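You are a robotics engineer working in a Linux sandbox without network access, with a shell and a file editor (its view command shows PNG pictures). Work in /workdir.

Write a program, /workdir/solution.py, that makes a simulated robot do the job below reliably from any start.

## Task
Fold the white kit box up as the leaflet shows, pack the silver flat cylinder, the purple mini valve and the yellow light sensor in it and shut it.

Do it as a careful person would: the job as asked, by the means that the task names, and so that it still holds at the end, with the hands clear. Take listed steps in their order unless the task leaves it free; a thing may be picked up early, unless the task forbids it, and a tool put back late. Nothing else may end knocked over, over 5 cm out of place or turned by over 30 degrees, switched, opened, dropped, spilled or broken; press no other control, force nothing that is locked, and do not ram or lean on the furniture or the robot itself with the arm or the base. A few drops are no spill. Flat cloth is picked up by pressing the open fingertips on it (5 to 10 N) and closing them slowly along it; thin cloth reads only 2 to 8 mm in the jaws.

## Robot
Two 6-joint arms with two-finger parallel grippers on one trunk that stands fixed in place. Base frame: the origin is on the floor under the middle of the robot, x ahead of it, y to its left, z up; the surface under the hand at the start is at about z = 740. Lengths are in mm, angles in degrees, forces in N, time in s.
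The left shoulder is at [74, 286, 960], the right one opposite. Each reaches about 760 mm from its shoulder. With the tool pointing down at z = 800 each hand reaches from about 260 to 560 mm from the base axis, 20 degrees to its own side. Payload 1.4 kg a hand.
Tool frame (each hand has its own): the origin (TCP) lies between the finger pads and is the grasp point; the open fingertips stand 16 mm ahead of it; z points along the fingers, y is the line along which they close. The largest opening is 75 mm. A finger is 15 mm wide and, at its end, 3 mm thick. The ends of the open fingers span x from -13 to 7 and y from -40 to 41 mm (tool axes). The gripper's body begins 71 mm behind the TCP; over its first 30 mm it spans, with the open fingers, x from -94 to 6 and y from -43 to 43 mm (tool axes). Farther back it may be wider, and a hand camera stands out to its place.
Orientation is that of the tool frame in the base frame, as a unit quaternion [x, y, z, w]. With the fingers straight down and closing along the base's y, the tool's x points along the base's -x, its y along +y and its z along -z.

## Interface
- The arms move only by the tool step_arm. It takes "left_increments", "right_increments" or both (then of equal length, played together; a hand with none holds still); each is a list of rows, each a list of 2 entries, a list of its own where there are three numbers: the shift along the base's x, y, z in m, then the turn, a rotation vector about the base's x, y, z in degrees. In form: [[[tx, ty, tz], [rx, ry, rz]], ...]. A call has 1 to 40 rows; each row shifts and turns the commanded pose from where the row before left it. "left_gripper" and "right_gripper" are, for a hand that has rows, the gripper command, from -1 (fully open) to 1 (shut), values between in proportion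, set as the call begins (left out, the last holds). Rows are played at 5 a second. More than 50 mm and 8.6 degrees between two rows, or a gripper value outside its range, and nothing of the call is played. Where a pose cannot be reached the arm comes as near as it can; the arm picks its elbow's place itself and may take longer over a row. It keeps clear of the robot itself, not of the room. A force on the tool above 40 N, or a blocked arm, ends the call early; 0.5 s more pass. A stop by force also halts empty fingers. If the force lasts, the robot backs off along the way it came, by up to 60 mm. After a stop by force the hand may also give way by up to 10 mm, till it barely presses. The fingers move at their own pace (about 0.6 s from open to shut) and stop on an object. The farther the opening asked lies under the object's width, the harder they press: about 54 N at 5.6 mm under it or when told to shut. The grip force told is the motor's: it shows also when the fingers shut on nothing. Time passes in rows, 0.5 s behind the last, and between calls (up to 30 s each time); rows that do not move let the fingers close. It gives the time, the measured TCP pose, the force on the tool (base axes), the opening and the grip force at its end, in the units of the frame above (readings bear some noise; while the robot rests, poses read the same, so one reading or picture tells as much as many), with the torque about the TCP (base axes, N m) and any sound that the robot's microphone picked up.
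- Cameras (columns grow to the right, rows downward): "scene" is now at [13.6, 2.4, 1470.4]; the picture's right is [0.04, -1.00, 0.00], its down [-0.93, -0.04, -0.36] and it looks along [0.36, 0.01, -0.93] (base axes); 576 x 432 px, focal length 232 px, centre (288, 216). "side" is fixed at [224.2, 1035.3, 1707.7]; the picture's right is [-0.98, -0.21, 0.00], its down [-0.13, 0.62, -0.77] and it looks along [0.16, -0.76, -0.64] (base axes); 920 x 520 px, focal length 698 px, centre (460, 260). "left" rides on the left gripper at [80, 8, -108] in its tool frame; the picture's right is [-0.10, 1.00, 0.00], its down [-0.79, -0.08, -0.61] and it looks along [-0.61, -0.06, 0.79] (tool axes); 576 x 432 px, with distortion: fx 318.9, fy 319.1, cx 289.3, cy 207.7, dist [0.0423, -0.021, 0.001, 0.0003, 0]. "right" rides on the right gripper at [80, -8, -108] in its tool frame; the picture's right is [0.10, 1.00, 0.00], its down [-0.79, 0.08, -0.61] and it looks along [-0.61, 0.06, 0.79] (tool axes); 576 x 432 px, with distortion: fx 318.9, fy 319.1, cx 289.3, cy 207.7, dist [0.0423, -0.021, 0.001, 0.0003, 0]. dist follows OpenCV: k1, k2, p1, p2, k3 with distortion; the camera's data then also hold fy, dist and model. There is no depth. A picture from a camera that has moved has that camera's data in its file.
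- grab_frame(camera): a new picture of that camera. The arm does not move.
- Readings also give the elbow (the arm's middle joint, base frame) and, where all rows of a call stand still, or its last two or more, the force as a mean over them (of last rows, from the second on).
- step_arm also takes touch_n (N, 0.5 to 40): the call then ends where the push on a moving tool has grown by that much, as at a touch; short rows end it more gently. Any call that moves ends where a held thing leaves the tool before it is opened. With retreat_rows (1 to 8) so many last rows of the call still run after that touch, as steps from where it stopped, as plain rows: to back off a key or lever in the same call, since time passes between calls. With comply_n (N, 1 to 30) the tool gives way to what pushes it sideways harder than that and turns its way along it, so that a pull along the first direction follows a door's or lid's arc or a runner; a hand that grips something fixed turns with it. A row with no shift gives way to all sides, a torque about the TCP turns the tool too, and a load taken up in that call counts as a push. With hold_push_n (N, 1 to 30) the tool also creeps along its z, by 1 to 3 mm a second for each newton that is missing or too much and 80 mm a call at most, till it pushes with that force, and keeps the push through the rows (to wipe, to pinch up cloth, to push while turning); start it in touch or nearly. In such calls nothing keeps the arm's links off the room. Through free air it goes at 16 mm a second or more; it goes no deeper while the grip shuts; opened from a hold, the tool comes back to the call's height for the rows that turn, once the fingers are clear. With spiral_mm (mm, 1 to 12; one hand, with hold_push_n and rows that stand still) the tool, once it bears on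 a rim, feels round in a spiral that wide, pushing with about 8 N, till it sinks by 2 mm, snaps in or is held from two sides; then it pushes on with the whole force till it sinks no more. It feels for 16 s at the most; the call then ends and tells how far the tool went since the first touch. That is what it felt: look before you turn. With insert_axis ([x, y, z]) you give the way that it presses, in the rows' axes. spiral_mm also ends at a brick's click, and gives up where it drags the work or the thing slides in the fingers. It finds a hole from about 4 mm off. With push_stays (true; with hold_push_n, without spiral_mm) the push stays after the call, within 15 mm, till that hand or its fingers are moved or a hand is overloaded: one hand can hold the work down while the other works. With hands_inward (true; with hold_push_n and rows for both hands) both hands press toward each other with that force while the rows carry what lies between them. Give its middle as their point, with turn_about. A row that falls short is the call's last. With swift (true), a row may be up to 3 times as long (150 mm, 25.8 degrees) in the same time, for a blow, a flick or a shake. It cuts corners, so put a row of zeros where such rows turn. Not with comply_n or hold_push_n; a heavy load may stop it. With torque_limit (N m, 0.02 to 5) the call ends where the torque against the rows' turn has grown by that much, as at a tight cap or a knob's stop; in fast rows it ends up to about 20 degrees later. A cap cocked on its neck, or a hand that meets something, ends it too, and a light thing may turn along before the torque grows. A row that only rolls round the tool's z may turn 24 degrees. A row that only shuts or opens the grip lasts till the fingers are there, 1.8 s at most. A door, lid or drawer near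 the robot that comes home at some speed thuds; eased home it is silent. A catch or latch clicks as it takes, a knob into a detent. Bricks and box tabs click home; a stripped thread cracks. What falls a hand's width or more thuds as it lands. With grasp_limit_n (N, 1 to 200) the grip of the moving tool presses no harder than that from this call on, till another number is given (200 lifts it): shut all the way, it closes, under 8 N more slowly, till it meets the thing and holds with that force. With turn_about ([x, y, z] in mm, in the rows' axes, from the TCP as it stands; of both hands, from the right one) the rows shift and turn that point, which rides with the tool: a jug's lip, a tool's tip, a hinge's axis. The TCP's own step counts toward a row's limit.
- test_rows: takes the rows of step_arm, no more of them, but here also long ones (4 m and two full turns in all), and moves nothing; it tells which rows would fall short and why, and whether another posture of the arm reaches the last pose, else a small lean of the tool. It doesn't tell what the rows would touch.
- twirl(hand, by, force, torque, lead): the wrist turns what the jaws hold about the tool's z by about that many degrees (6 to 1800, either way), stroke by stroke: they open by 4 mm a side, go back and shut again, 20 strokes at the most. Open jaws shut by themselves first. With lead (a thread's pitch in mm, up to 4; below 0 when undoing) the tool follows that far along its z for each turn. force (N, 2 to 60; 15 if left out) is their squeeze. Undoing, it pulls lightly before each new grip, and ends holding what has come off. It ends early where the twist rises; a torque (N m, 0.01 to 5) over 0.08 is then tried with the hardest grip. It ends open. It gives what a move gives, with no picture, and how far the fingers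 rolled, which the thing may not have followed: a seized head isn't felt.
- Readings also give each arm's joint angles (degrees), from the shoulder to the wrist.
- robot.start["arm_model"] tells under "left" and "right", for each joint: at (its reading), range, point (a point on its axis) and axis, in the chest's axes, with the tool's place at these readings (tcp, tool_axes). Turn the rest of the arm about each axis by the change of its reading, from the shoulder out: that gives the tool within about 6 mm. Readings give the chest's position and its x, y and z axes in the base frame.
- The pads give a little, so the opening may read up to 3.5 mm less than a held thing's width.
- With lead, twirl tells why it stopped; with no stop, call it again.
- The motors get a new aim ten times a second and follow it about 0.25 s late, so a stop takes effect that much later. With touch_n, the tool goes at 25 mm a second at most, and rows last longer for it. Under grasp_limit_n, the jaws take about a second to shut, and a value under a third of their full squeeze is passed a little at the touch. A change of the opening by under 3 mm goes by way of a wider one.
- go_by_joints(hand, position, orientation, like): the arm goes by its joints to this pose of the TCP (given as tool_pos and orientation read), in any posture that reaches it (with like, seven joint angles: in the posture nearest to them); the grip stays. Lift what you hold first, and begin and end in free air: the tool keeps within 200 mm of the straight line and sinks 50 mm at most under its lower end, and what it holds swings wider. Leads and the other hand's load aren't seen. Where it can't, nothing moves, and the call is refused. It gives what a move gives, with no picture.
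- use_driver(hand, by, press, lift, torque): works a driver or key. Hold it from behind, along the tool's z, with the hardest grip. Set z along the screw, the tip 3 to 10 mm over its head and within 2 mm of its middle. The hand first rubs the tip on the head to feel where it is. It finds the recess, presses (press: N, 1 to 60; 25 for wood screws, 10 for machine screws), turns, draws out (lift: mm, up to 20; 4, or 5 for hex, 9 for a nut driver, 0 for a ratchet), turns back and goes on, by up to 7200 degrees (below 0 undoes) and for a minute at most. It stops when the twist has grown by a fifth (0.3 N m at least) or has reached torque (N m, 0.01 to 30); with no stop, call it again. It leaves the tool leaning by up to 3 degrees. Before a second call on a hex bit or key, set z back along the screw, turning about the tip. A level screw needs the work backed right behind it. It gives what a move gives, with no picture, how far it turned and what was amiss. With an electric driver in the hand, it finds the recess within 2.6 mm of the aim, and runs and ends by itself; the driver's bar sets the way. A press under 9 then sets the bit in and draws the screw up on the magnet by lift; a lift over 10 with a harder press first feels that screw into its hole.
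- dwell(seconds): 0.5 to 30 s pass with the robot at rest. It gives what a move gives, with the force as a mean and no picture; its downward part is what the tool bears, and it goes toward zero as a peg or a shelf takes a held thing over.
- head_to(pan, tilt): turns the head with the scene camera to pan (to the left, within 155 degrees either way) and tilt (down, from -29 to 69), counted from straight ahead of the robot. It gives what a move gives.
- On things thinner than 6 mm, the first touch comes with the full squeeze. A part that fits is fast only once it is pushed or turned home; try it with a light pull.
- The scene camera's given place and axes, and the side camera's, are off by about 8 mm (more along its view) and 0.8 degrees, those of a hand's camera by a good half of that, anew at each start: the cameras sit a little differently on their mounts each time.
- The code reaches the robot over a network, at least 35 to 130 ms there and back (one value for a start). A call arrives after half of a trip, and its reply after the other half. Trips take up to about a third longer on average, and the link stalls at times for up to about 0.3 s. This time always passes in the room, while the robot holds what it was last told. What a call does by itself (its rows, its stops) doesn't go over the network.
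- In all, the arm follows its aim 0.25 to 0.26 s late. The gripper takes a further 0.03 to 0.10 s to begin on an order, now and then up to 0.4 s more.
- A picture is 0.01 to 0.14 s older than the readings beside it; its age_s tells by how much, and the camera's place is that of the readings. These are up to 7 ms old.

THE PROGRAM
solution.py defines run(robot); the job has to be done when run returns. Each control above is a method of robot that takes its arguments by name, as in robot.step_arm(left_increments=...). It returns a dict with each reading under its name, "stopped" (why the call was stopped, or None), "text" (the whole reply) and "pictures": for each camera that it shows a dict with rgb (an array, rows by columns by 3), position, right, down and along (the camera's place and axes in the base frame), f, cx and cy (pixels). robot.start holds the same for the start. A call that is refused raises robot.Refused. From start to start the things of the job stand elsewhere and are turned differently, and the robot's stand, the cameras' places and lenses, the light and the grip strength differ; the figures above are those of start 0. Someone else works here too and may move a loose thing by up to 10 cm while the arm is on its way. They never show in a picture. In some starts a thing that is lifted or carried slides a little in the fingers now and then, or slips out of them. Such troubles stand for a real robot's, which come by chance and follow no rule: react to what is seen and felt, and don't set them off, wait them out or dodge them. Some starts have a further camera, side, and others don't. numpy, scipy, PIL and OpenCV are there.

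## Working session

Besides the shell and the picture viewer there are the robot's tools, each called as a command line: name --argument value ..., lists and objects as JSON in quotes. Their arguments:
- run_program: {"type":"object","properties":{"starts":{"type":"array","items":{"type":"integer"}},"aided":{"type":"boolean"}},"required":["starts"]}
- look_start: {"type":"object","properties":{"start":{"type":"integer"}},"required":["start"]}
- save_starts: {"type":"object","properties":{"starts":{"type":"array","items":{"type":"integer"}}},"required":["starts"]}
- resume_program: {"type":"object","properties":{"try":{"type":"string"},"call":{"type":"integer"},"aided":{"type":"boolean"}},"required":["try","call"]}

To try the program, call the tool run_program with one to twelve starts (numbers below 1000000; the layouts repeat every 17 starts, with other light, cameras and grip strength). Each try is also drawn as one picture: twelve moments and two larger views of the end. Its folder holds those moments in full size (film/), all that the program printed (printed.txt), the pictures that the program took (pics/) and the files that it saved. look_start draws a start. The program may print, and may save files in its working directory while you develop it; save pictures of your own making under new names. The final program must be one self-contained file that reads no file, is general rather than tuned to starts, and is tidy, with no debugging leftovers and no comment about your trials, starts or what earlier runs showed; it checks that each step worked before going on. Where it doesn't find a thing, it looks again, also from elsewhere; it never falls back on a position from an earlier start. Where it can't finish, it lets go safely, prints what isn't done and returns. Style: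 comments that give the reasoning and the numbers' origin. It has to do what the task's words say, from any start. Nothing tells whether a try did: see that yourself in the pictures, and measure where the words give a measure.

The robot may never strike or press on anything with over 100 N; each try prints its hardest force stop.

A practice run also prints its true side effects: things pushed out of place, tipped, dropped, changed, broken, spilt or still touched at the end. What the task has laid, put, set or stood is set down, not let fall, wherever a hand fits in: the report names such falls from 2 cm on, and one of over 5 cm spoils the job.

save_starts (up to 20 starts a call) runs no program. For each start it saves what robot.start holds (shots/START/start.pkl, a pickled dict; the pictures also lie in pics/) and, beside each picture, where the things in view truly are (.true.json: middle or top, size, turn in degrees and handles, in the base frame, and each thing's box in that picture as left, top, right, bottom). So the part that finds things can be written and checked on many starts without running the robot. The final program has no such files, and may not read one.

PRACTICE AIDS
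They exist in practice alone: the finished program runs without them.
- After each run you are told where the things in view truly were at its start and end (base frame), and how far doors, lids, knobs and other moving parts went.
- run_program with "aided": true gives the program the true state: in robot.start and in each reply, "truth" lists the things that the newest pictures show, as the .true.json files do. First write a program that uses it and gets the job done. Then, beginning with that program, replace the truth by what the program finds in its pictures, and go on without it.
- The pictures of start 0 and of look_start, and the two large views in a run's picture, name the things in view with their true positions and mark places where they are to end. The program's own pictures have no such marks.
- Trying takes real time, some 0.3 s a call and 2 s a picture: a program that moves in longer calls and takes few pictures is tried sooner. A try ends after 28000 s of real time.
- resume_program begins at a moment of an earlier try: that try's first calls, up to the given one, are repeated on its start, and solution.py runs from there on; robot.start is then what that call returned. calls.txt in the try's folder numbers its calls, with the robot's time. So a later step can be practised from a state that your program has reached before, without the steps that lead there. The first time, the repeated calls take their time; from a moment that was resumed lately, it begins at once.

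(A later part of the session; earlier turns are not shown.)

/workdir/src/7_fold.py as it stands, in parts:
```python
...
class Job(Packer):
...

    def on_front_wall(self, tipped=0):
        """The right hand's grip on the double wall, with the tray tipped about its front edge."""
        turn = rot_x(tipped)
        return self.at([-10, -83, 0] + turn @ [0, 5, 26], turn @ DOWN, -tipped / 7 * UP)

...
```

run_program --starts '[26,28,29,30,32,35,36,37,42,44,48,50]' --aided true

```text
start 26: the program ran to its end; ended at 1122 s after 457 calls; force stops 0; side effects: none; picture: runs/065_start26/film.png
truly, at the start (base frame, mm): white kit box middle [349.0, -75.0, 741.0], turned 2.0 degrees; silver flat cylinder middle [301.0, 320.0, 749.0], turned -109.0 degrees; white kit box inside top [349.0, -74.0, 743.0], turned 2.0 degrees; purple mini valve middle [376.0, -560.0, 749.0], turned -61.0 degrees; yellow light sensor middle [538.0, -286.0, 749.0], turned 55.0 degrees; white kit box left back ear middle [230.0, 26.0, 741.0], turned to 0.0 degrees (shut 90.0, open 0.0); white kit box back wall middle [346.0, 30.0, 741.0], turned to -0.0 degrees (shut 90.0, open 0.0); white kit box left lid wing middle [237.0, 131.0, 741.0], turned to 0.0 degrees (shut 90.0, open 0.0); white kit box left side middle [233.0, -79.0, 741.0], turned to 0.0 degrees (shut 90.0, open 0.0); white kit box lid middle [343.0, 131.0, 741.0], turned to 0.0 degrees (shut 90.0, open 0.0); white kit box inner wall middle [354.0, -235.0, 741.0], turned to 0.0 degrees (shut 90.0, open 0.0); white kit box right back ear middle [461.0, 33.0, 741.0], turned to 0.0 degrees (shut 90.0, open 0.0); white kit box left front ear middle [237.0, -186.0, 741.0], turned to -0.0 degrees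 (shut 90.0, open 0.0); white kit box wall top middle [353.0, -209.0, 741.0], turned to -0.0 degrees (shut 90.0, open 0.0); white kit box front wall middle [352.0, -181.0, 741.0], turned to -0.0 degrees (shut 90.0, open 0.0); white kit box lid flap middle [340.0, 227.0, 741.0], turned to 0.0 degrees (shut 90.0, open 0.0)
truly, at the end (base frame, mm): white kit box middle [404.0, -93.0, 741.0], turned 18.0 degrees; silver flat cylinder middle [288.0, 375.0, 749.0], turned -161.0 degrees; white kit box inside top [403.0, -92.0, 743.0], turned 18.0 degrees; purple mini valve middle [376.0, -560.0, 749.0], turned -61.0 degrees; yellow light sensor middle [461.0, -359.0, 749.0], turned -8.0 degrees
truly, parts that move: white kit box left back ear turns from 90 (shut) to 0 (open) degrees: 0 at the start, -23.4 to 155 on the way, 90.5 at the end; white kit box back wall turns from 90 (shut) to 0 (open) degrees: -0 at the start, -0.7 to 10.8 on the way, 0.1 at the end; white kit box left lid wing turns from 90 (shut) to 0 (open) degrees: 0 at the start, 0 to 1.5 on the way, 0.8 at the end; white kit box left side turns from 90 (shut) to 0 (open) degrees: 0 at the start, 0 to 144.5 on the way, 88.9 at the end; white kit box lid turns from 90 (shut) to 0 (open) degrees: 0 at the start, -2.1 to 26.9 on the way, 7.4 at the end; white kit box inner wall turns from 90 (shut) to 0 (open) degrees: 0 at the start, 0 to 109.7 on the way, 97.5 at the end; white kit box right back ear turns from 90 (shut) to 0 (open) degrees: 0 at the start, -17.4 to 154.7 on the way, 90.3 at the end; white kit box left front ear turns from 90 (shut) to 0 (open) degrees: -0 at the start, -23.4 to 155.4 on the way, 89.6 at the end

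start 28: the program ran to its end; ended at 737 s after 285 calls; force stops 0; side effects: none; picture: runs/065_start28/film.png
truly, at the start (base frame, mm): white kit box middle [479.0, -99.0, 741.0], turned -136.0 degrees; silver flat cylinder middle [380.0, 427.0, 749.0], turned -16.0 degrees; white kit box inside top [480.0, -100.0, 743.0], turned -136.0 degrees; purple mini valve middle [409.0, -312.0, 749.0], turned -151.0 degrees; yellow light sensor middle [374.0, -413.0, 749.0], turned 142.0 degrees; white kit box inner wall middle [367.0, 16.0, 741.0], turned to 0.0 degrees (shut 90.0, open 0.0); white kit box wall top middle [386.0, -4.0, 741.0], turned to -0.0 degrees (shut 90.0, open 0.0); white kit box right front ear middle [321.0, -103.0, 741.0], turned to -0.0 degrees (shut 90.0, open 0.0); white kit box front wall middle [405.0, -23.0, 741.0], turned to -0.0 degrees (shut 90.0, open 0.0); white kit box right side middle [396.0, -180.0, 741.0], turned to 0.0 degrees (shut 90.0, open 0.0); white kit box right back ear middle [470.0, -255.0, 741.0], turned to 0.0 degrees (shut 90.0, open 0.0); white kit box left front ear middle [486.0, 59.0, 741.0], turned to -0.0 degrees (shut 90.0, open 0.0); white kit box right lid wing middle [550.0, -322.0, 741.0], turned to 0.0 degrees (shut 90.0, open 0.0); white kit box back wall middle [553.0, -174.0, 741.0], turned to -0.0 degrees (shut 90.0, open 0.0); white kit box left side middle [561.0, -18.0, 741.0], turned to 0.0 degrees (shut 90.0, open 0.0); white kit box lid middle [623.0, -246.0, 741.0], turned to 0.0 degrees (shut 90.0, open 0.0)
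truly, at the end (base frame, mm): white kit box middle [375.0, 64.0, 741.0], turned -179.0 degrees; silver flat cylinder middle [380.0, 427.0, 749.0], turned -16.0 degrees; white kit box inside top [375.0, 62.0, 743.0], turned -179.0 degrees; purple mini valve middle [404.0, -512.0, 749.0], turned 148.0 degrees; yellow light sensor middle [374.0, -413.0, 749.0], turned 142.0 degrees
truly, parts that move: white kit box inner wall turns from 90 (shut) to 0 (open) degrees: 0 at the start, 0 to 0.1 on the way, 0.1 at the end; white kit box wall top turns from 90 (shut) to 0 (open) degrees: -0 at the start, -0.1 to -0 on the way, -0.1 at the end; white kit box right front ear turns from 90 (shut) to 0 (open) degrees: -0 at the start, -0.1 to -0 on the way, -0.1 at the end; white kit box front wall turns from 90 (shut) to 0 (open) degrees: -0 at the start, -0 to 1.8 on the way, 0.9 at the end; white kit box right side turns from 90 (shut) to 0 (open) degrees: 0 at the start, 0 to 44.8 on the way, 19.4 at the end; white kit box right back ear turns from 90 (shut) to 0 (open) degrees: 0 at the start, -0.1 to 0.1 on the way, -0.1 at the end; white kit box left front ear turns from 90 (shut) to 0 (open) degrees: -0 at the start, -0 to 0.2 on the way, 0.2 at the end; white kit box right lid wing turns from 90 (shut) to 0 (open) degrees: 0 at the start, 0 to 0.2 on the way, 0.1 at the end

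start 29: the program ran to its end; ended at 1301 s after 526 calls; force stops 0; side effects: none; picture: runs/065_start29/film.png
truly, at the start (base frame, mm): white kit box middle [368.0, -83.0, 741.0], turned 25.0 degrees; silver flat cylinder middle [475.0, 228.0, 749.0], turned 171.0 degrees; white kit box inside top [367.0, -82.0, 743.0], turned 25.0 degrees; purple mini valve middle [423.0, -385.0, 749.0], turned 94.0 degrees; yellow light sensor middle [324.0, -333.0, 749.0], turned 62.0 degrees; white kit box back wall middle [323.0, 12.0, 741.0], turned to -0.0 degrees (shut 90.0, open 0.0); white kit box left front ear middle [309.0, -230.0, 741.0], turned to -0.0 degrees (shut 90.0, open 0.0); white kit box left back ear middle [219.0, -37.0, 741.0], turned to 0.0 degrees (shut 90.0, open 0.0); white kit box lid middle [280.0, 103.0, 741.0], turned to -0.0 degrees (shut 90.0, open 0.0); white kit box left lid wing middle [183.0, 61.0, 741.0], turned to 0.0 degrees (shut 90.0, open 0.0); white kit box left side middle [263.0, -133.0, 741.0], turned to 0.0 degrees (shut 90.0, open 0.0); white kit box right back ear middle [428.0, 61.0, 741.0], turned to 0.0 degrees (shut 90.0, open 0.0); white kit box right lid wing middle [374.0, 151.0, 741.0], turned to 0.0 degrees (shut 90.0, open 0.0); white kit box wall top middle [425.0, -204.0, 741.0], turned to -0.0 degrees (shut 90.0, open 0.0); white kit box inner wall middle [436.0, -228.0, 741.0], turned to -0.0 degrees (shut 90.0, open 0.0); white kit box front wall middle [413.0, -179.0, 741.0], turned to -0.0 degrees (shut 90.0, open 0.0)
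truly, at the end (base frame, mm): white kit box middle [408.0, -99.0, 741.0], turned 17.0 degrees; silver flat cylinder middle [365.0, -106.0, 752.0], turned 107.0 degrees; white kit box inside top [407.0, -97.0, 743.0], turned 17.0 degrees; purple mini valve middle [453.0, -103.0, 752.0], turned 107.0 degrees; yellow light sensor middle [412.0, -93.0, 752.0], turned 105.0 degrees
truly, parts that move: white kit box back wall turns from 90 (shut) to 0 (open) degrees: -0 at the start, -0.9 to 90.6 on the way, 87.6 at the end; white kit box left front ear turns from 90 (shut) to 0 (open) degrees: -0 at the start, -32 to 155.1 on the way, 89.6 at the end; white kit box left back ear turns from 90 (shut) to 0 (open) degrees: 0 at the start, -32 to 155.3 on the way, 89.8 at the end; white kit box lid turns from 90 (shut) to 0 (open) degrees: -0 at the start, -1.5 to 94.9 on the way, 94.9 at the end; white kit box left lid wing turns from 90 (shut) to 0 (open) degrees: 0 at the start, 0 to 150.3 on the way, 89.1 at the end; white kit box left side turns from 90 (shut) to 0 (open) degrees: 0 at the start, 0 to 147.6 on the way, 89.6 at the end; white kit box right back ear turns from 90 (shut) to 0 (open) degrees: 0 at the start, -16.1 to 154.5 on the way, 89.8 at the end; white kit box right lid wing turns from 90 (shut) to 0 (open) degrees: 0 at the start, -0.4 to 151.3 on the way, 89.4 at the end

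start 30: the program ran to its end; ended at 1083 s after 433 calls; force stops 0; side effects: none; picture: runs/065_start30/film.png
truly, at the start (base frame, mm): white kit box middle [363.0, -124.0, 741.0], turned -13.0 degrees; silver flat cylinder middle [399.0, 359.0, 749.0], turned 74.0 degrees; white kit box inside top [363.0, -122.0, 743.0], turned -13.0 degrees; purple mini valve middle [303.0, -345.0, 749.0], turned -53.0 degrees; yellow light sensor middle [538.0, -354.0, 749.0], turned 138.0 degrees; white kit box wall top middle [333.0, -254.0, 741.0], turned to -0.0 degrees (shut 90.0, open 0.0); white kit box left back ear middle [274.0, 5.0, 741.0], turned to 0.0 degrees (shut 90.0, open 0.0); white kit box front wall middle [339.0, -227.0, 741.0], turned to -0.0 degrees (shut 90.0, open 0.0); white kit box inner wall middle [327.0, -280.0, 741.0], turned to 0.0 degrees (shut 90.0, open 0.0); white kit box left lid wing middle [308.0, 104.0, 741.0], turned to 0.0 degrees (shut 90.0, open 0.0); white kit box left front ear middle [226.0, -202.0, 741.0], turned to -0.0 degrees (shut 90.0, open 0.0); white kit box back wall middle [387.0, -21.0, 741.0], turned to -0.0 degrees (shut 90.0, open 0.0); white kit box left side middle [250.0, -98.0, 741.0], turned to 0.0 degrees (shut 90.0, open 0.0); white kit box lid middle [410.0, 77.0, 741.0], turned to 0.0 degrees (shut 90.0, open 0.0); white kit box right front ear middle [451.0, -255.0, 741.0], turned to -0.0 degrees (shut 90.0, open 0.0); white kit box right side middle [476.0, -150.0, 741.0], turned to 0.0 degrees (shut 90.0, open 0.0)
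truly, at the end (base frame, mm): white kit box middle [410.0, -104.0, 741.0], turned 16.0 degrees; silver flat cylinder middle [410.0, 402.0, 749.0], turned 18.0 degrees; white kit box inside top [410.0, -102.0, 743.0], turned 16.0 degrees; purple mini valve middle [303.0, -345.0, 749.0], turned -53.0 degrees; yellow light sensor middle [538.0, -354.0, 749.0], turned 138.0 degrees
truly, parts that move: white kit box wall top turns from 90 (shut) to 0 (open) degrees: -0 at the start, -0.2 to 98 on the way, 81.8 at the end; white kit box left back ear turns from 90 (shut) to 0 (open) degrees: 0 at the start, -32.8 to 155.1 on the way, 90.6 at the end; white kit box front wall turns from 90 (shut) to 0 (open) degrees: -0 at the start, -0 to 90.6 on the way, 89.5 at the end; white kit box inner wall turns from 90 (shut) to 0 (open) degrees: 0 at the start, -0.1 to 109.1 on the way, 97.2 at the end; white kit box left lid wing turns from 90 (shut) to 0 (open) degrees: 0 at the start, 0 to 1.4 on the way, 0.8 at the end; white kit box left front ear turns from 90 (shut) to 0 (open) degrees: -0 at the start, -32.9 to 155.2 on the way, 89.6 at the end; white kit box back wall turns from 90 (shut) to 0 (open) degrees: -0 at the start, -1.2 to 10.8 on the way, 3.1 at the end; white kit box left side turns from 90 (shut) to 0 (open) degrees: 0 at the start, 0 to 147.8 on the way, 88.9 at the end

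start 32: the program ran to its end; ended at 1227 s after 500 calls; force stops 0; side effects: none; picture: runs/065_start32/film.png
truly, at the start (base frame, mm): white kit box middle [437.0, -46.0, 741.0], turned -165.0 degrees; silver flat cylinder middle [268.0, 185.0, 749.0], turned 145.0 degrees; white kit box inside top [437.0, -48.0, 743.0], turned -165.0 degrees; purple mini valve middle [398.0, -374.0, 749.0], turned 160.0 degrees; yellow light sensor middle [263.0, -436.0, 749.0], turned -113.0 degrees; white kit box right front ear middle [298.0, 29.0, 741.0], turned to -0.0 degrees (shut 90.0, open 0.0); white kit box right side middle [325.0, -75.0, 741.0], turned to 0.0 degrees (shut 90.0, open 0.0); white kit box right lid wing middle [387.0, -275.0, 741.0], turned to 0.0 degrees (shut 90.0, open 0.0); white kit box right back ear middle [351.0, -177.0, 741.0], turned to 0.0 degrees (shut 90.0, open 0.0); white kit box front wall middle [410.0, 57.0, 741.0], turned to -0.0 degrees (shut 90.0, open 0.0); white kit box wall top middle [403.0, 83.0, 741.0], turned to -0.0 degrees (shut 90.0, open 0.0); white kit box inner wall middle [396.0, 109.0, 741.0], turned to 0.0 degrees (shut 90.0, open 0.0); white kit box lid middle [488.0, -246.0, 741.0], turned to 0.0 degrees (shut 90.0, open 0.0); white kit box back wall middle [463.0, -148.0, 741.0], turned to -0.0 degrees (shut 90.0, open 0.0); white kit box lid flap middle [512.0, -339.0, 741.0], turned to 0.0 degrees (shut 90.0, open 0.0); white kit box left front ear middle [521.0, 87.0, 741.0], turned to -0.0 degrees (shut 90.0, open 0.0)
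truly, at the end (base frame, mm): white kit box middle [412.0, 102.0, 741.0], turned 164.0 degrees; silver flat cylinder middle [314.0, 358.0, 749.0], turned -166.0 degrees; white kit box inside top [412.0, 101.0, 743.0], turned 164.0 degrees; purple mini valve middle [382.0, -418.0, 749.0], turned 161.0 degrees; yellow light sensor middle [263.0, -436.0, 749.0], turned -113.0 degrees
truly, parts that move: white kit box right front ear turns from 90 (shut) to 0 (open) degrees: -0 at the start, -22.8 to 155.1 on the way, 89.6 at the end; white kit box right side turns from 90 (shut) to 0 (open) degrees: 0 at the start, 0 to 144.3 on the way, 88.8 at the end; white kit box right lid wing turns from 90 (shut) to 0 (open) degrees: 0 at the start, 0 to 4.8 on the way, 0.8 at the end; white kit box right back ear turns from 90 (shut) to 0 (open) degrees: 0 at the start, -22.8 to 155.6 on the way, 91.6 at the end; white kit box front wall turns from 90 (shut) to 0 (open) degrees: -0 at the start, -0 to 90.6 on the way, 89.5 at the end; white kit box wall top turns from 90 (shut) to 0 (open) degrees: -0 at the start, -0.1 to 97.6 on the way, 81.4 at the end; white kit box inner wall turns from 90 (shut) to 0 (open) degrees: 0 at the start, -0.1 to 108.6 on the way, 97.6 at the end; white kit box lid turns from 90 (shut) to 0 (open) degrees: 0 at the start, -1.6 to 26.7 on the way, 6.5 at the end

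start 35: the program ran to its end; ended at 1345 s after 561 calls; force stops 0; side effects: none; picture: runs/065_start35/film.png
truly, at the start (base frame, mm): white kit box middle [361.0, -165.0, 741.0], turned 17.0 degrees; silver flat cylinder middle [340.0, 213.0, 749.0], turned -105.0 degrees; white kit box inside top [361.0, -163.0, 743.0], turned 17.0 degrees; purple mini valve middle [221.0, -440.0, 749.0], turned -33.0 degrees; yellow light sensor middle [432.0, -480.0, 749.0], turned 3.0 degrees; white kit box back wall middle [331.0, -63.0, 741.0], turned to -0.0 degrees (shut 90.0, open 0.0); white kit box lid middle [302.0, 33.0, 741.0], turned to 0.0 degrees (shut 90.0, open 0.0); white kit box left lid wing middle [200.0, 5.0, 741.0], turned to 0.0 degrees (shut 90.0, open 0.0); white kit box left back ear middle [220.0, -97.0, 741.0], turned to 0.0 degrees (shut 90.0, open 0.0); white kit box left front ear middle [282.0, -301.0, 741.0], turned to -0.0 degrees (shut 90.0, open 0.0); white kit box inner wall middle [408.0, -318.0, 741.0], turned to 0.0 degrees (shut 90.0, open 0.0); white kit box wall top middle [400.0, -292.0, 741.0], turned to -0.0 degrees (shut 90.0, open 0.0); white kit box front wall middle [392.0, -266.0, 741.0], turned to -0.0 degrees (shut 90.0, open 0.0); white kit box lid flap middle [274.0, 125.0, 741.0], turned to 0.0 degrees (shut 90.0, open 0.0); white kit box right lid wing middle [402.0, 66.0, 741.0], turned to 0.0 degrees (shut 90.0, open 0.0); white kit box right back ear middle [441.0, -31.0, 741.0], turned to 0.0 degrees (shut 90.0, open 0.0)
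truly, at the end (base frame, mm): white kit box middle [421.0, -107.0, 741.0], turned 16.0 degrees; silver flat cylinder middle [373.0, -129.0, 752.0], turned -74.0 degrees; white kit box inside top [420.0, -105.0, 743.0], turned 16.0 degrees; purple mini valve middle [463.0, -117.0, 752.0], turned 105.0 degrees; yellow light sensor middle [416.0, -104.0, 752.0], turned 106.0 degrees
truly, parts that move: white kit box back wall turns from 90 (shut) to 0 (open) degrees: -0 at the start, -1 to 90.5 on the way, 87.5 at the end; white kit box lid turns from 90 (shut) to 0 (open) degrees: 0 at the start, -1.9 to 94.5 on the way, 94.5 at the end; white kit box left lid wing turns from 90 (shut) to 0 (open) degrees: 0 at the start, 0 to 150.9 on the way, 89 at the end; white kit box left back ear turns from 90 (shut) to 0 (open) degrees: 0 at the start, -28.5 to 154.9 on the way, 89.6 at the end; white kit box left front ear turns from 90 (shut) to 0 (open) degrees: -0 at the start, -28.6 to 155.1 on the way, 89.6 at the end; white kit box inner wall turns from 90 (shut) to 0 (open) degrees: 0 at the start, -0.1 to 108.9 on the way, 96.1 at the end; white kit box wall top turns from 90 (shut) to 0 (open) degrees: -0 at the start, -0.1 to 97.6 on the way, 83 at the end; white kit box front wall turns from 90 (shut) to 0 (open) degrees: -0 at the start, -0.1 to 90.5 on the way, 89.5 at the end

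start 36: the program ran to its end; ended at 1130 s after 464 calls; force stops 1, the hardest at 40 N; side effects: none; picture: runs/065_start36/film.png
truly, at the start (base frame, mm): white kit box middle [390.0, -73.0, 741.0], turned -13.0 degrees; silver flat cylinder middle [456.0, 459.0, 749.0], turned -155.0 degrees; white kit box inside top [390.0, -72.0, 743.0], turned -13.0 degrees; purple mini valve middle [542.0, -310.0, 749.0], turned 167.0 degrees; yellow light sensor middle [410.0, -438.0, 749.0], turned -159.0 degrees; white kit box inner wall middle [353.0, -229.0, 741.0], turned to 0.0 degrees (shut 90.0, open 0.0); white kit box wall top middle [359.0, -203.0, 741.0], turned to -0.0 degrees (shut 90.0, open 0.0); white kit box left back ear middle [301.0, 55.0, 741.0], turned to 0.0 degrees (shut 90.0, open 0.0); white kit box front wall middle [366.0, -176.0, 741.0], turned to -0.0 degrees (shut 90.0, open 0.0); white kit box left side middle [277.0, -47.0, 741.0], turned to 0.0 degrees (shut 90.0, open 0.0); white kit box left front ear middle [253.0, -152.0, 741.0], turned to -0.0 degrees (shut 90.0, open 0.0); white kit box left lid wing middle [335.0, 154.0, 741.0], turned to 0.0 degrees (shut 90.0, open 0.0); white kit box back wall middle [414.0, 30.0, 741.0], turned to -0.0 degrees (shut 90.0, open 0.0); white kit box right front ear middle [478.0, -204.0, 741.0], turned to -0.0 degrees (shut 90.0, open 0.0); white kit box lid middle [437.0, 127.0, 741.0], turned to 0.0 degrees (shut 90.0, open 0.0); white kit box right side middle [502.0, -100.0, 741.0], turned to 0.0 degrees (shut 90.0, open 0.0)
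truly, at the end (base frame, mm): white kit box middle [407.0, -104.0, 741.0], turned 15.0 degrees; silver flat cylinder middle [456.0, 459.0, 749.0], turned -155.0 degrees; white kit box inside top [406.0, -102.0, 743.0], turned 15.0 degrees; purple mini valve middle [457.0, -361.0, 749.0], turned 174.0 degrees; yellow light sensor middle [410.0, -438.0, 749.0], turned -159.0 degrees
truly, parts that move: white kit box inner wall turns from 90 (shut) to 0 (open) degrees: 0 at the start, -0.1 to 110 on the way, 98 at the end; white kit box wall top turns from 90 (shut) to 0 (open) degrees: -0 at the start, -0.2 to 97.8 on the way, 81 at the end; white kit box left back ear turns from 90 (shut) to 0 (open) degrees: 0 at the start, -27.4 to 155 on the way, 90.6 at the end; white kit box front wall turns from 90 (shut) to 0 (open) degrees: -0 at the start, -0.1 to 90.6 on the way, 89.5 at the end; white kit box left side turns from 90 (shut) to 0 (open) degrees: 0 at the start, 0 to 145.9 on the way, 88.8 at the end; white kit box left front ear turns from 90 (shut) to 0 (open) degrees: -0 at the start, -27.4 to 155.6 on the way, 89.6 at the end; white kit box left lid wing turns from 90 (shut) to 0 (open) degrees: 0 at the start, 0 to 0.1 on the way, 0.1 at the end; white kit box back wall turns from 90 (shut) to 0 (open) degrees: -0 at the start, -1 to 11 on the way, 0.3 at the end

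start 37: the program ran to its end; ended at 1473 s after 592 calls; force stops 0; side effects: none; picture: runs/065_start37/film.png
truly, at the start (base frame, mm): white kit box middle [457.0, -3.0, 741.0], turned -20.0 degrees; silver flat cylinder middle [665.0, 311.0, 749.0], turned 170.0 degrees; white kit box inside top [458.0, -2.0, 743.0], turned -20.0 degrees; purple mini valve middle [536.0, -342.0, 749.0], turned -178.0 degrees; yellow light sensor middle [480.0, -275.0, 749.0], turned -21.0 degrees; white kit box inner wall middle [402.0, -154.0, 741.0], turned to 0.0 degrees (shut 90.0, open 0.0); white kit box left side middle [349.0, 37.0, 741.0], turned to 0.0 degrees (shut 90.0, open 0.0); white kit box wall top middle [412.0, -128.0, 741.0], turned to -0.0 degrees (shut 90.0, open 0.0); white kit box left back ear middle [385.0, 135.0, 741.0], turned to 0.0 degrees (shut 90.0, open 0.0); white kit box front wall middle [421.0, -103.0, 741.0], turned to -0.0 degrees (shut 90.0, open 0.0); white kit box left front ear middle [312.0, -64.0, 741.0], turned to -0.0 degrees (shut 90.0, open 0.0); white kit box left lid wing middle [430.0, 230.0, 741.0], turned to 0.0 degrees (shut 90.0, open 0.0); white kit box right front ear middle [529.0, -144.0, 741.0], turned to -0.0 degrees (shut 90.0, open 0.0); white kit box back wall middle [494.0, 96.0, 741.0], turned to -0.0 degrees (shut 90.0, open 0.0); white kit box lid middle [528.0, 190.0, 741.0], turned to 0.0 degrees (shut 90.0, open 0.0); white kit box right side middle [566.0, -43.0, 741.0], turned to 0.0 degrees (shut 90.0, open 0.0)
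truly, at the end (base frame, mm): white kit box middle [404.0, -94.0, 741.0], turned 16.0 degrees; silver flat cylinder middle [361.0, -99.0, 752.0], turned 105.0 degrees; white kit box inside top [403.0, -93.0, 743.0], turned 16.0 degrees; purple mini valve middle [448.0, -85.0, 752.0], turned -73.0 degrees; yellow light sensor middle [406.0, -87.0, 752.0], turned 102.0 degrees
truly, parts that move: white kit box inner wall turns from 90 (shut) to 0 (open) degrees: 0 at the start, -0.1 to 110.3 on the way, 97.1 at the end; white kit box left side turns from 90 (shut) to 0 (open) degrees: 0 at the start, -0.1 to 145.8 on the way, 89.7 at the end; white kit box wall top turns from 90 (shut) to 0 (open) degrees: -0 at the start, -0.1 to 98.2 on the way, 81.9 at the end; white kit box left back ear turns from 90 (shut) to 0 (open) degrees: 0 at the start, -26.9 to 155.9 on the way, 89.8 at the end; white kit box front wall turns from 90 (shut) to 0 (open) degrees: -0 at the start, -0.1 to 90.8 on the way, 89.5 at the end; white kit box left front ear turns from 90 (shut) to 0 (open) degrees: -0 at the start, -27 to 154.9 on the way, 89.6 at the end; white kit box left lid wing turns from 90 (shut) to 0 (open) degrees: 0 at the start, 0 to 150.9 on the way, 89.3 at the end; white kit box right front ear turns from 90 (shut) to 0 (open) degrees: -0 at the start, -14.1 to 154.3 on the way, 89.6 at the end

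start 42: the program ran to its end; ended at 1102 s after 461 calls; force stops 0; side effects: none; picture: runs/065_start42/film.png
truly, at the start (base frame, mm): white kit box middle [514.0, 21.0, 741.0], turned 19.0 degrees; silver flat cylinder middle [426.0, 498.0, 749.0], turned 175.0 degrees; white kit box inside top [513.0, 23.0, 743.0], turned 19.0 degrees; purple mini valve middle [614.0, -292.0, 749.0], turned 3.0 degrees; yellow light sensor middle [417.0, -302.0, 749.0], turned 24.0 degrees; white kit box left lid wing middle [346.0, 185.0, 741.0], turned to 0.0 degrees (shut 90.0, open 0.0); white kit box left back ear middle [370.0, 83.0, 741.0], turned to 0.0 degrees (shut 90.0, open 0.0); white kit box lid middle [446.0, 216.0, 741.0], turned to 0.0 degrees (shut 90.0, open 0.0); white kit box left front ear middle [439.0, -118.0, 741.0], turned to -0.0 degrees (shut 90.0, open 0.0); white kit box back wall middle [479.0, 121.0, 741.0], turned to -0.0 degrees (shut 90.0, open 0.0); white kit box left side middle [404.0, -17.0, 741.0], turned to 0.0 degrees (shut 90.0, open 0.0); white kit box lid flap middle [415.0, 307.0, 741.0], turned to 0.0 degrees (shut 90.0, open 0.0); white kit box right lid wing middle [545.0, 254.0, 741.0], turned to 0.0 degrees (shut 90.0, open 0.0); white kit box right back ear middle [588.0, 158.0, 741.0], turned to 0.0 degrees (shut 90.0, open 0.0); white kit box front wall middle [548.0, -79.0, 741.0], turned to -0.0 degrees (shut 90.0, open 0.0); white kit box wall top middle [557.0, -105.0, 741.0], turned to -0.0 degrees (shut 90.0, open 0.0)
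truly, at the end (base frame, mm): white kit box middle [410.0, -104.0, 741.0], turned 15.0 degrees; silver flat cylinder middle [426.0, 498.0, 749.0], turned 175.0 degrees; white kit box inside top [409.0, -102.0, 743.0], turned 15.0 degrees; purple mini valve middle [614.0, -292.0, 749.0], turned 3.0 degrees; yellow light sensor middle [408.0, -358.0, 749.0], turned -9.0 degrees
truly, parts that move: white kit box left lid wing turns from 90 (shut) to 0 (open) degrees: 0 at the start, 0 to 0.1 on the way, 0.1 at the end; white kit box left back ear turns from 90 (shut) to 0 (open) degrees: 0 at the start, -33.6 to 155.7 on the way, 91.1 at the end; white kit box lid turns from 90 (shut) to 0 (open) degrees: 0 at the start, -1.7 to 27.1 on the way, 7 at the end; white kit box left front ear turns from 90 (shut) to 0 (open) degrees: -0 at the start, -33.6 to 155.3 on the way, 89.6 at the end; white kit box back wall turns from 90 (shut) to 0 (open) degrees: -0 at the start, -0.7 to 10.7 on the way, 0.1 at the end; white kit box left side turns from 90 (shut) to 0 (open) degrees: 0 at the start, 0 to 148 on the way, 89.4 at the end; white kit box lid flap turns from 90 (shut) to 0 (open) degrees: 0 at the start, -0.1 to 1.4 on the way, 0.6 at the end; white kit box right lid wing turns from 90 (shut) to 0 (open) degrees: 0 at the start, 0 to 4 on the way, 0.9 at the end

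start 44: the program ran to its end; ended at 1260 s after 508 calls; force stops 0; side effects: none; picture: runs/065_start44/film.png
truly, at the start (base frame, mm): white kit box middle [361.0, -88.0, 741.0], turned 20.0 degrees; silver flat cylinder middle [465.0, 328.0, 749.0], turned -55.0 degrees; white kit box inside top [360.0, -86.0, 743.0], turned 20.0 degrees; purple mini valve middle [432.0, -361.0, 749.0], turned -96.0 degrees; yellow light sensor middle [320.0, -408.0, 749.0], turned 22.0 degrees; white kit box back wall middle [324.0, 12.0, 741.0], turned to -0.0 degrees (shut 90.0, open 0.0); white kit box lid middle [290.0, 106.0, 741.0], turned to 0.0 degrees (shut 90.0, open 0.0); white kit box left back ear middle [216.0, -28.0, 741.0], turned to 0.0 degrees (shut 90.0, open 0.0); white kit box left lid wing middle [190.0, 73.0, 741.0], turned to 0.0 degrees (shut 90.0, open 0.0); white kit box left side middle [252.0, -127.0, 741.0], turned to 0.0 degrees (shut 90.0, open 0.0); white kit box right back ear middle [433.0, 51.0, 741.0], turned to 0.0 degrees (shut 90.0, open 0.0); white kit box right lid wing middle [388.0, 145.0, 741.0], turned to 0.0 degrees (shut 90.0, open 0.0); white kit box lid flap middle [257.0, 196.0, 741.0], turned to 0.0 degrees (shut 90.0, open 0.0); white kit box left front ear middle [289.0, -228.0, 741.0], turned to -0.0 degrees (shut 90.0, open 0.0); white kit box right side middle [469.0, -48.0, 741.0], turned to 0.0 degrees (shut 90.0, open 0.0); white kit box wall top middle [406.0, -213.0, 741.0], turned to -0.0 degrees (shut 90.0, open 0.0)
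truly, at the end (base frame, mm): white kit box middle [408.0, -102.0, 741.0], turned 17.0 degrees; silver flat cylinder middle [365.0, -119.0, 752.0], turned -73.0 degrees; white kit box inside top [408.0, -101.0, 743.0], turned 17.0 degrees; purple mini valve middle [455.0, -107.0, 752.0], turned -74.0 degrees; yellow light sensor middle [408.0, -97.0, 752.0], turned 107.0 degrees
truly, parts that move: white kit box back wall turns from 90 (shut) to 0 (open) degrees: -0 at the start, -1.2 to 90.6 on the way, 87.6 at the end; white kit box lid turns from 90 (shut) to 0 (open) degrees: 0 at the start, -1.5 to 94.9 on the way, 94.9 at the end; white kit box left back ear turns from 90 (shut) to 0 (open) degrees: 0 at the start, -27.1 to 155 on the way, 89.7 at the end; white kit box left lid wing turns from 90 (shut) to 0 (open) degrees: 0 at the start, 0 to 150.7 on the way, 89.3 at the end; white kit box left side turns from 90 (shut) to 0 (open) degrees: 0 at the start, 0 to 145.9 on the way, 89.7 at the end; white kit box right back ear turns from 90 (shut) to 0 (open) degrees: 0 at the start, -17 to 154.4 on the way, 89.8 at the end; white kit box right lid wing turns from 90 (shut) to 0 (open) degrees: 0 at the start, -0.1 to 151 on the way, 89.3 at the end; white kit box lid flap turns from 90 (shut) to 0 (open) degrees: 0 at the start, -53.6 to 112 on the way, 84.8 at the end

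start 48: the program ran to its end; ended at 1160 s after 474 calls; force stops 0; side effects: none; picture: runs/065_start48/film.png
truly, at the start (base frame, mm): white kit box middle [322.0, -9.0, 741.0], turned -138.0 degrees; silver flat cylinder middle [317.0, 239.0, 749.0], turned -30.0 degrees; white kit box inside top [323.0, -10.0, 743.0], turned -138.0 degrees; purple mini valve middle [470.0, -418.0, 749.0], turned -152.0 degrees; yellow light sensor middle [377.0, -485.0, 749.0], turned -18.0 degrees; white kit box front wall middle [251.0, 70.0, 741.0], turned to -0.0 degrees (shut 90.0, open 0.0); white kit box wall top middle [233.0, 90.0, 741.0], turned to -0.0 degrees (shut 90.0, open 0.0); white kit box inner wall middle [215.0, 110.0, 741.0], turned to 0.0 degrees (shut 90.0, open 0.0); white kit box left front ear middle [335.0, 149.0, 741.0], turned to -0.0 degrees (shut 90.0, open 0.0); white kit box right front ear middle [164.0, -7.0, 741.0], turned to -0.0 degrees (shut 90.0, open 0.0); white kit box left side middle [408.0, 69.0, 741.0], turned to 0.0 degrees (shut 90.0, open 0.0); white kit box right side middle [237.0, -86.0, 741.0], turned to 0.0 degrees (shut 90.0, open 0.0); white kit box back wall middle [393.0, -87.0, 741.0], turned to -0.0 degrees (shut 90.0, open 0.0); white kit box left back ear middle [478.0, -9.0, 741.0], turned to 0.0 degrees (shut 90.0, open 0.0); white kit box right back ear middle [307.0, -164.0, 741.0], turned to 0.0 degrees (shut 90.0, open 0.0); white kit box lid middle [461.0, -161.0, 741.0], turned to 0.0 degrees (shut 90.0, open 0.0)
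truly, at the end (base frame, mm): white kit box middle [412.0, 111.0, 741.0], turned 166.0 degrees; silver flat cylinder middle [329.0, 362.0, 749.0], turned 13.0 degrees; white kit box inside top [412.0, 110.0, 743.0], turned 166.0 degrees; purple mini valve middle [470.0, -418.0, 749.0], turned -152.0 degrees; yellow light sensor middle [377.0, -485.0, 749.0], turned -18.0 degrees
truly, parts that move: white kit box front wall turns from 90 (shut) to 0 (open) degrees: -0 at the start, -0 to 90.7 on the way, 89.5 at the end; white kit box wall top turns from 90 (shut) to 0 (open) degrees: -0 at the start, -0.2 to 98 on the way, 81 at the end; white kit box inner wall turns from 90 (shut) to 0 (open) degrees: 0 at the start, 0 to 109.7 on the way, 98.1 at the end; white kit box left front ear turns from 90 (shut) to 0 (open) degrees: -0 at the start, -14.6 to 154.6 on the way, 89.6 at the end; white kit box right front ear turns from 90 (shut) to 0 (open) degrees: -0 at the start, -28.7 to 155 on the way, 89.6 at the end; white kit box left side turns from 90 (shut) to 0 (open) degrees: 0 at the start, 0 to 141.5 on the way, 88.8 at the end; white kit box right side turns from 90 (shut) to 0 (open) degrees: 0 at the start, 0 to 146.9 on the way, 88.8 at the end; white kit box back wall turns from 90 (shut) to 0 (open) degrees: -0 at the start, -1 to 11 on the way, 0.1 at the end

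start 50: the program ran to its end; ended at 1248 s after 521 calls; force stops 0; side effects: none; picture: runs/065_start50/film.png
truly, at the start (base frame, mm): white kit box middle [479.0, -164.0, 741.0], turned 7.0 degrees; silver flat cylinder middle [405.0, 323.0, 749.0], turned -18.0 degrees; white kit box inside top [479.0, -163.0, 743.0], turned 7.0 degrees; purple mini valve middle [364.0, -377.0, 749.0], turned 180.0 degrees; yellow light sensor middle [328.0, -501.0, 749.0], turned -94.0 degrees; white kit box left lid wing middle [350.0, 31.0, 741.0], turned to 0.0 degrees (shut 90.0, open 0.0); white kit box left back ear middle [352.0, -73.0, 741.0], turned to 0.0 degrees (shut 90.0, open 0.0); white kit box lid middle [455.0, 41.0, 741.0], turned to 0.0 degrees (shut 90.0, open 0.0); white kit box back wall middle [467.0, -59.0, 741.0], turned to -0.0 degrees (shut 90.0, open 0.0); white kit box lid flap middle [444.0, 136.0, 741.0], turned to 0.0 degrees (shut 90.0, open 0.0); white kit box left side middle [364.0, -178.0, 741.0], turned to 0.0 degrees (shut 90.0, open 0.0); white kit box right lid wing middle [559.0, 56.0, 741.0], turned to 0.0 degrees (shut 90.0, open 0.0); white kit box right back ear middle [581.0, -46.0, 741.0], turned to 0.0 degrees (shut 90.0, open 0.0); white kit box left front ear middle [377.0, -284.0, 741.0], turned to -0.0 degrees (shut 90.0, open 0.0); white kit box front wall middle [491.0, -269.0, 741.0], turned to -0.0 degrees (shut 90.0, open 0.0); white kit box right side middle [594.0, -151.0, 741.0], turned to 0.0 degrees (shut 90.0, open 0.0)
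truly, at the end (base frame, mm): white kit box middle [413.0, -101.0, 741.0], turned 16.0 degrees; silver flat cylinder middle [412.0, 396.0, 749.0], turned 16.0 degrees; white kit box inside top [412.0, -99.0, 743.0], turned 16.0 degrees; purple mini valve middle [358.0, -401.0, 749.0], turned 162.0 degrees; yellow light sensor middle [328.0, -501.0, 749.0], turned -94.0 degrees
truly, parts that move: white kit box left lid wing turns from 90 (shut) to 0 (open) degrees: 0 at the start, 0 to 5.1 on the way, 0.8 at the end; white kit box left back ear turns from 90 (shut) to 0 (open) degrees: 0 at the start, -26.6 to 155.6 on the way, 91.2 at the end; white kit box lid turns from 90 (shut) to 0 (open) degrees: 0 at the start, -1.7 to 22 on the way, 4.7 at the end; white kit box back wall turns from 90 (shut) to 0 (open) degrees: -0 at the start, -1.1 to 12.9 on the way, 1.3 at the end; white kit box lid flap turns from 90 (shut) to 0 (open) degrees: 0 at the start, -0.1 to 2.9 on the way, 1.6 at the end; white kit box left side turns from 90 (shut) to 0 (open) degrees: 0 at the start, 0 to 145.7 on the way, 88.7 at the end; white kit box right lid wing turns from 90 (shut) to 0 (open) degrees: 0 at the start, 0 to 4.1 on the way, 0.8 at the end; white kit box right back ear turns from 90 (shut) to 0 (open) degrees: 0 at the start, -20.9 to 154.4 on the way, 89.6 at the end
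```

```bash
cd /workdir; for s in 26 30; do echo == $s; awk -v a=18 -v b=18 '/^STEP/{on=($2>=a && $2<=b)} on' runs/065_start$s/log.txt | grep -v "pin_for_lid" | cut -c1-150 | sed 's/raise_lid/rl/; s/_front_wall//' | head -34; done; ./sm 065_start28 5 | cut -c1-300
```

```text
== 26
STEP 18 rl call 345
 346 rl/travel:1889 l[21 352 30] e[-4 2 -1] F[0 -1 0] g75 
 347 rl:1890 l[20 346 11] e[-5 3 -2] F[0 -1 -1] g75 
 348 rl:1891 l[26 345 12] e[1 2 -1] F[0 -3 -2] g75 
 349 rl:1891 l[26 345 14] e[1 2 1] F[0 -2 -1] g75 
 350 rl:1891 l[21 345 12] e[-4 2 -1] F[0 -3 -1] g75 
 351 rl/take:1894 r[-15 -80 88] e[-2 -2 -2] F[0 0 3] g30 
 352 rl/take:1894 r[-11 -79 84] e[-1 -1 -1] F[-1 0 -3] g30 
 353 LOOK right d [-0.2 0.2 -0.1] err [-2.1 -2.3 -1.3] 66/94 
 354 rl/take:1894 r[-10 -80 25] e[0 -2 -1] F[0 0 0] g30 
 355 rl/take:1894 r[-11 -79 25] e[-1 -1 -1] F[-1 0 -4] g9 
 356 rl:1895 r[-11 -88 25] e[-1 -4 -2] F[0 1 -1] g9 box=(411,-104,16,19,'tilt',13) lid=-2
 357 rl:1896 l[18 308 11] e[-7 3 -2] F[0 -2 -2] g75 
 358 rl:1898 r[-10 -79 25] e[0 -1 -1] F[0 0 2] g9 box=(409,-101,17,2) lid=3
 359 rl/leave:1899 r[-10 -79 25] e[0 -1 -1] F[0 0 2] g30 
 360 rl/leave:1899 r[-12 -78 82] e[-2 0 -3] F[0 0 2] g30 
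 361 LOOK right d [-0.3 -0.3 0.5] err [-2.4 -1.5 -0.9] 49/93 
 369 rl:1902 l[25 261 131] e[0 5 -2] F[0 -2 -1] g40 lid=26
 370 rl:1904 l[24 260 130] e[-1 4 -4] F[0 -2 -1] g2 flap=2
Beginning the step anew: a pose is beyond the reach of the left arm.
 371 let_go:2140 l[24 260 130] e[0 0 0] F[0 0 0] g18 lid=23
 372 let_go:2142 l[24 302 167] e[0 2 0] F[0 -1 0] g18 back=1
 373 let_go/park:2143 l[-98 734 240] e[0 -1 10] F[0 0 -4] g75 lid=6
 374 let_go/park:2143 r[-1 -12 129] e[0 3 -1] F[0 -1 0] g0 
 375 let_go/park:2143 r[-417 -370 230] e[1 2 0] F[0 -1 3] g75 
STEP 18 rl call 376
 377 rl/travel:1889 l[21 354 28] e[-4 4 -3] F[0 -2 -1] g75 
 378 rl:1890 l[21 348 10] e[-4 5 -3] F[0 -2 -1] g75 
 379 rl:1891 l[25 343 13] e[0 0 0] F[0 -1 0] g75 
 380 rl/take:1894 r[-10 -74 84] e[0 4 -1] F[-1 0 -3] g30 
 381 LOOK right d [-2.8 0.8 0.2] err [-2. 0.7 -0.6] 51/97 
 382 rl/take:1894 r[-11 -74 25] e[-1 4 -1] F[0 0 0] g30 
 383 rl/take:1894 r[-11 -75 23] e[-1 3 -3] F[0 0 -1] g9 box=(408,-97,17,2) inner=97
 384 rl:1895 r[-12 -87 22] e[-2 -3 -4] F[1 0 2] g9 box=(411,-104,16,18,'tilt',12) lid=2
== 30
STEP 18 rl call 320
 321 rl/travel:1889 l[20 352 29] e[-5 2 -2] F[0 -1 -1] g75 
 322 rl:1890 l[22 347 11] e[-3 4 -2] F[0 -2 -1] g75 
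 323 rl:1891 l[29 343 15] e[4 0 2] F[0 -2 -1] g75 
 324 rl:1891 l[23 345 11] e[-2 2 -2] F[0 -1 0] g75 
 325 rl:1891 l[25 344 13] e[0 1 0] F[0 -2 -2] g75 
 326 rl/take:1894 r[-14 -79 88] e[-3 0 -2] F[0 0 3] g30 
 327 rl/take:1894 r[-10 -78 85] e[0 0 0] F[-1 0 -4] g30 
 328 LOOK right d [0.2 0.8 0. ] err [-4.3 -0.6 -1.4] 99/124 
 329 rl/take:1894 r[-11 -79 26] e[-1 -1 0] F[0 0 0] g30 
 330 rl/take:1894 r[-12 -79 25] e[-2 -1 -1] F[0 0 -1] g9 box=(410,-101,16,1)
 331 rl:1895 r[-12 -91 25] e[-2 -7 -1] F[0 1 -1] g9 box=(414,-109,16,19,'tilt',12) lid=-2
 332 rl:1896 l[21 307 11] e[-4 2 -2] F[0 -1 -2] g75 box=(413,-108,16,19,'tilt',12)
 333 rl:1898 r[-11 -80 26] e[-1 -2 0] F[0 0 3] g9 box=(411,-104,16,2) lid=3
 334 rl/leave:1899 r[-11 -77 25] e[-1 1 -1] F[0 0 3] g30 inner=98
 335 rl/leave:1899 r[-13 -78 81] e[-3 0 -4] F[0 0 2] g30 
 336 LOOK right d [2. -0.6 0. ] err [-3.4 1.8 -0.4] 44/83 
 343 rl:1902 l[27 262 131] e[2 6 -2] F[-1 -3 -1] g40 box=(412,-104,16,1) flap=2 lid=18
 344 rl:1904 l[23 258 130] e[-2 2 -4] F[0 0 1] g2 box=(411,-105,16,1)
Beginning the step anew: a pose is beyond the reach of the left arm.
 345 let_go/park:2143 l[-105 734 233] e[0 0 3] F[0 0 -2] g75 back=4 lid=2
 346 let_go/park:2143 r[-7 -13 127] e[-4 2 -3] F[0 -1 2] g0 
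 347 let_go/park:2143 r[-415 -375 231] e[0 1 1] F[0 0 0] g75 
STEP 18 rl call 348
 349 rl/travel:1889 l[21 355 28] e[-4 5 -3] F[0 -2 -2] g75 
 350 rl:1890 l[21 347 11] e[-4 4 -2] F[0 -2 -1] g75 
 351 rl:1891 l[28 342 14] e[3 -1 1] F[0 -1 0] g75 
 352 rl:1891 l[19 344 10] e[-6 1 -3] F[0 0 1] g75 
 353 rl:1891 l[26 343 13] e[1 0 0] F[0 1 2] g75 
 354 rl/take:1894 r[-11 -77 85] e[-1 1 0] F[0 0 -4] g30 
 355 LOOK right d [-1.6 1.3 0.8] err [-4.4 2.6 -0.4] 43/83 
 356 rl/take:1894 r[-9 -79 25] e[1 -1 -1] F[0 0 -1] g30 
 357 rl/take:1894 r[-10 -78 25] e[0 0 -1] F[0 0 -4] g9 box=(411,-103,16,1)
 358 rl:1895 r[-10 -88 25] e[0 -4 -2] F[0 0 0] g9 box=(413,-107,15,19,'tilt',12) lid=0
== 065_start28
5 slide[9]@120
6 loosen_overhang@120 |128r [1,5,0]side-=0(0) 204/210 |139r side-=19(20) 196/196
7 loosen_side[1]@139 |148r [2,4,0]side-=19(20) 232/232 |163r [1,4,0]side+=0(12) 50/261
  Beginning the step anew: the box is not where it was.
7 loosen_side[1]@171 |176r [1,5,0]side-=24(19) 135/242 |191r [1,5,0]side+=0(13) 53/268
  Beginning the step anew: the box is not where it was.
7 loosen_side[1]@199 |207r [0,6,0]side-=24(19) 131/242 |220r [1,6,0]side+=0(13) 52/267
  Beginning the step anew: the box is not where it was.
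7 loosen_side[1]@228 |236r [0,6,0]side-=24(19) 130/242 |250r [1,6,0]side+=0(13) 51/266
  Beginning the step anew: the box is not where it was.
7 loosen_side[1]@258 |263r [1,6,0]side-=24(19) 132/242 |278r [1,6,0]side+=0(13) 50/263
  Beginning the step anew: the box is not where it was.
  Not done: folding the sides up, and all that comes after it.
  END 285 {'box': (375, -64, -1, 1), 'cylinder': (380, -427, -164, 9), 'valve': (404, 512, 32, 9), 'sensor': (374, 413, 38, 9)}
```

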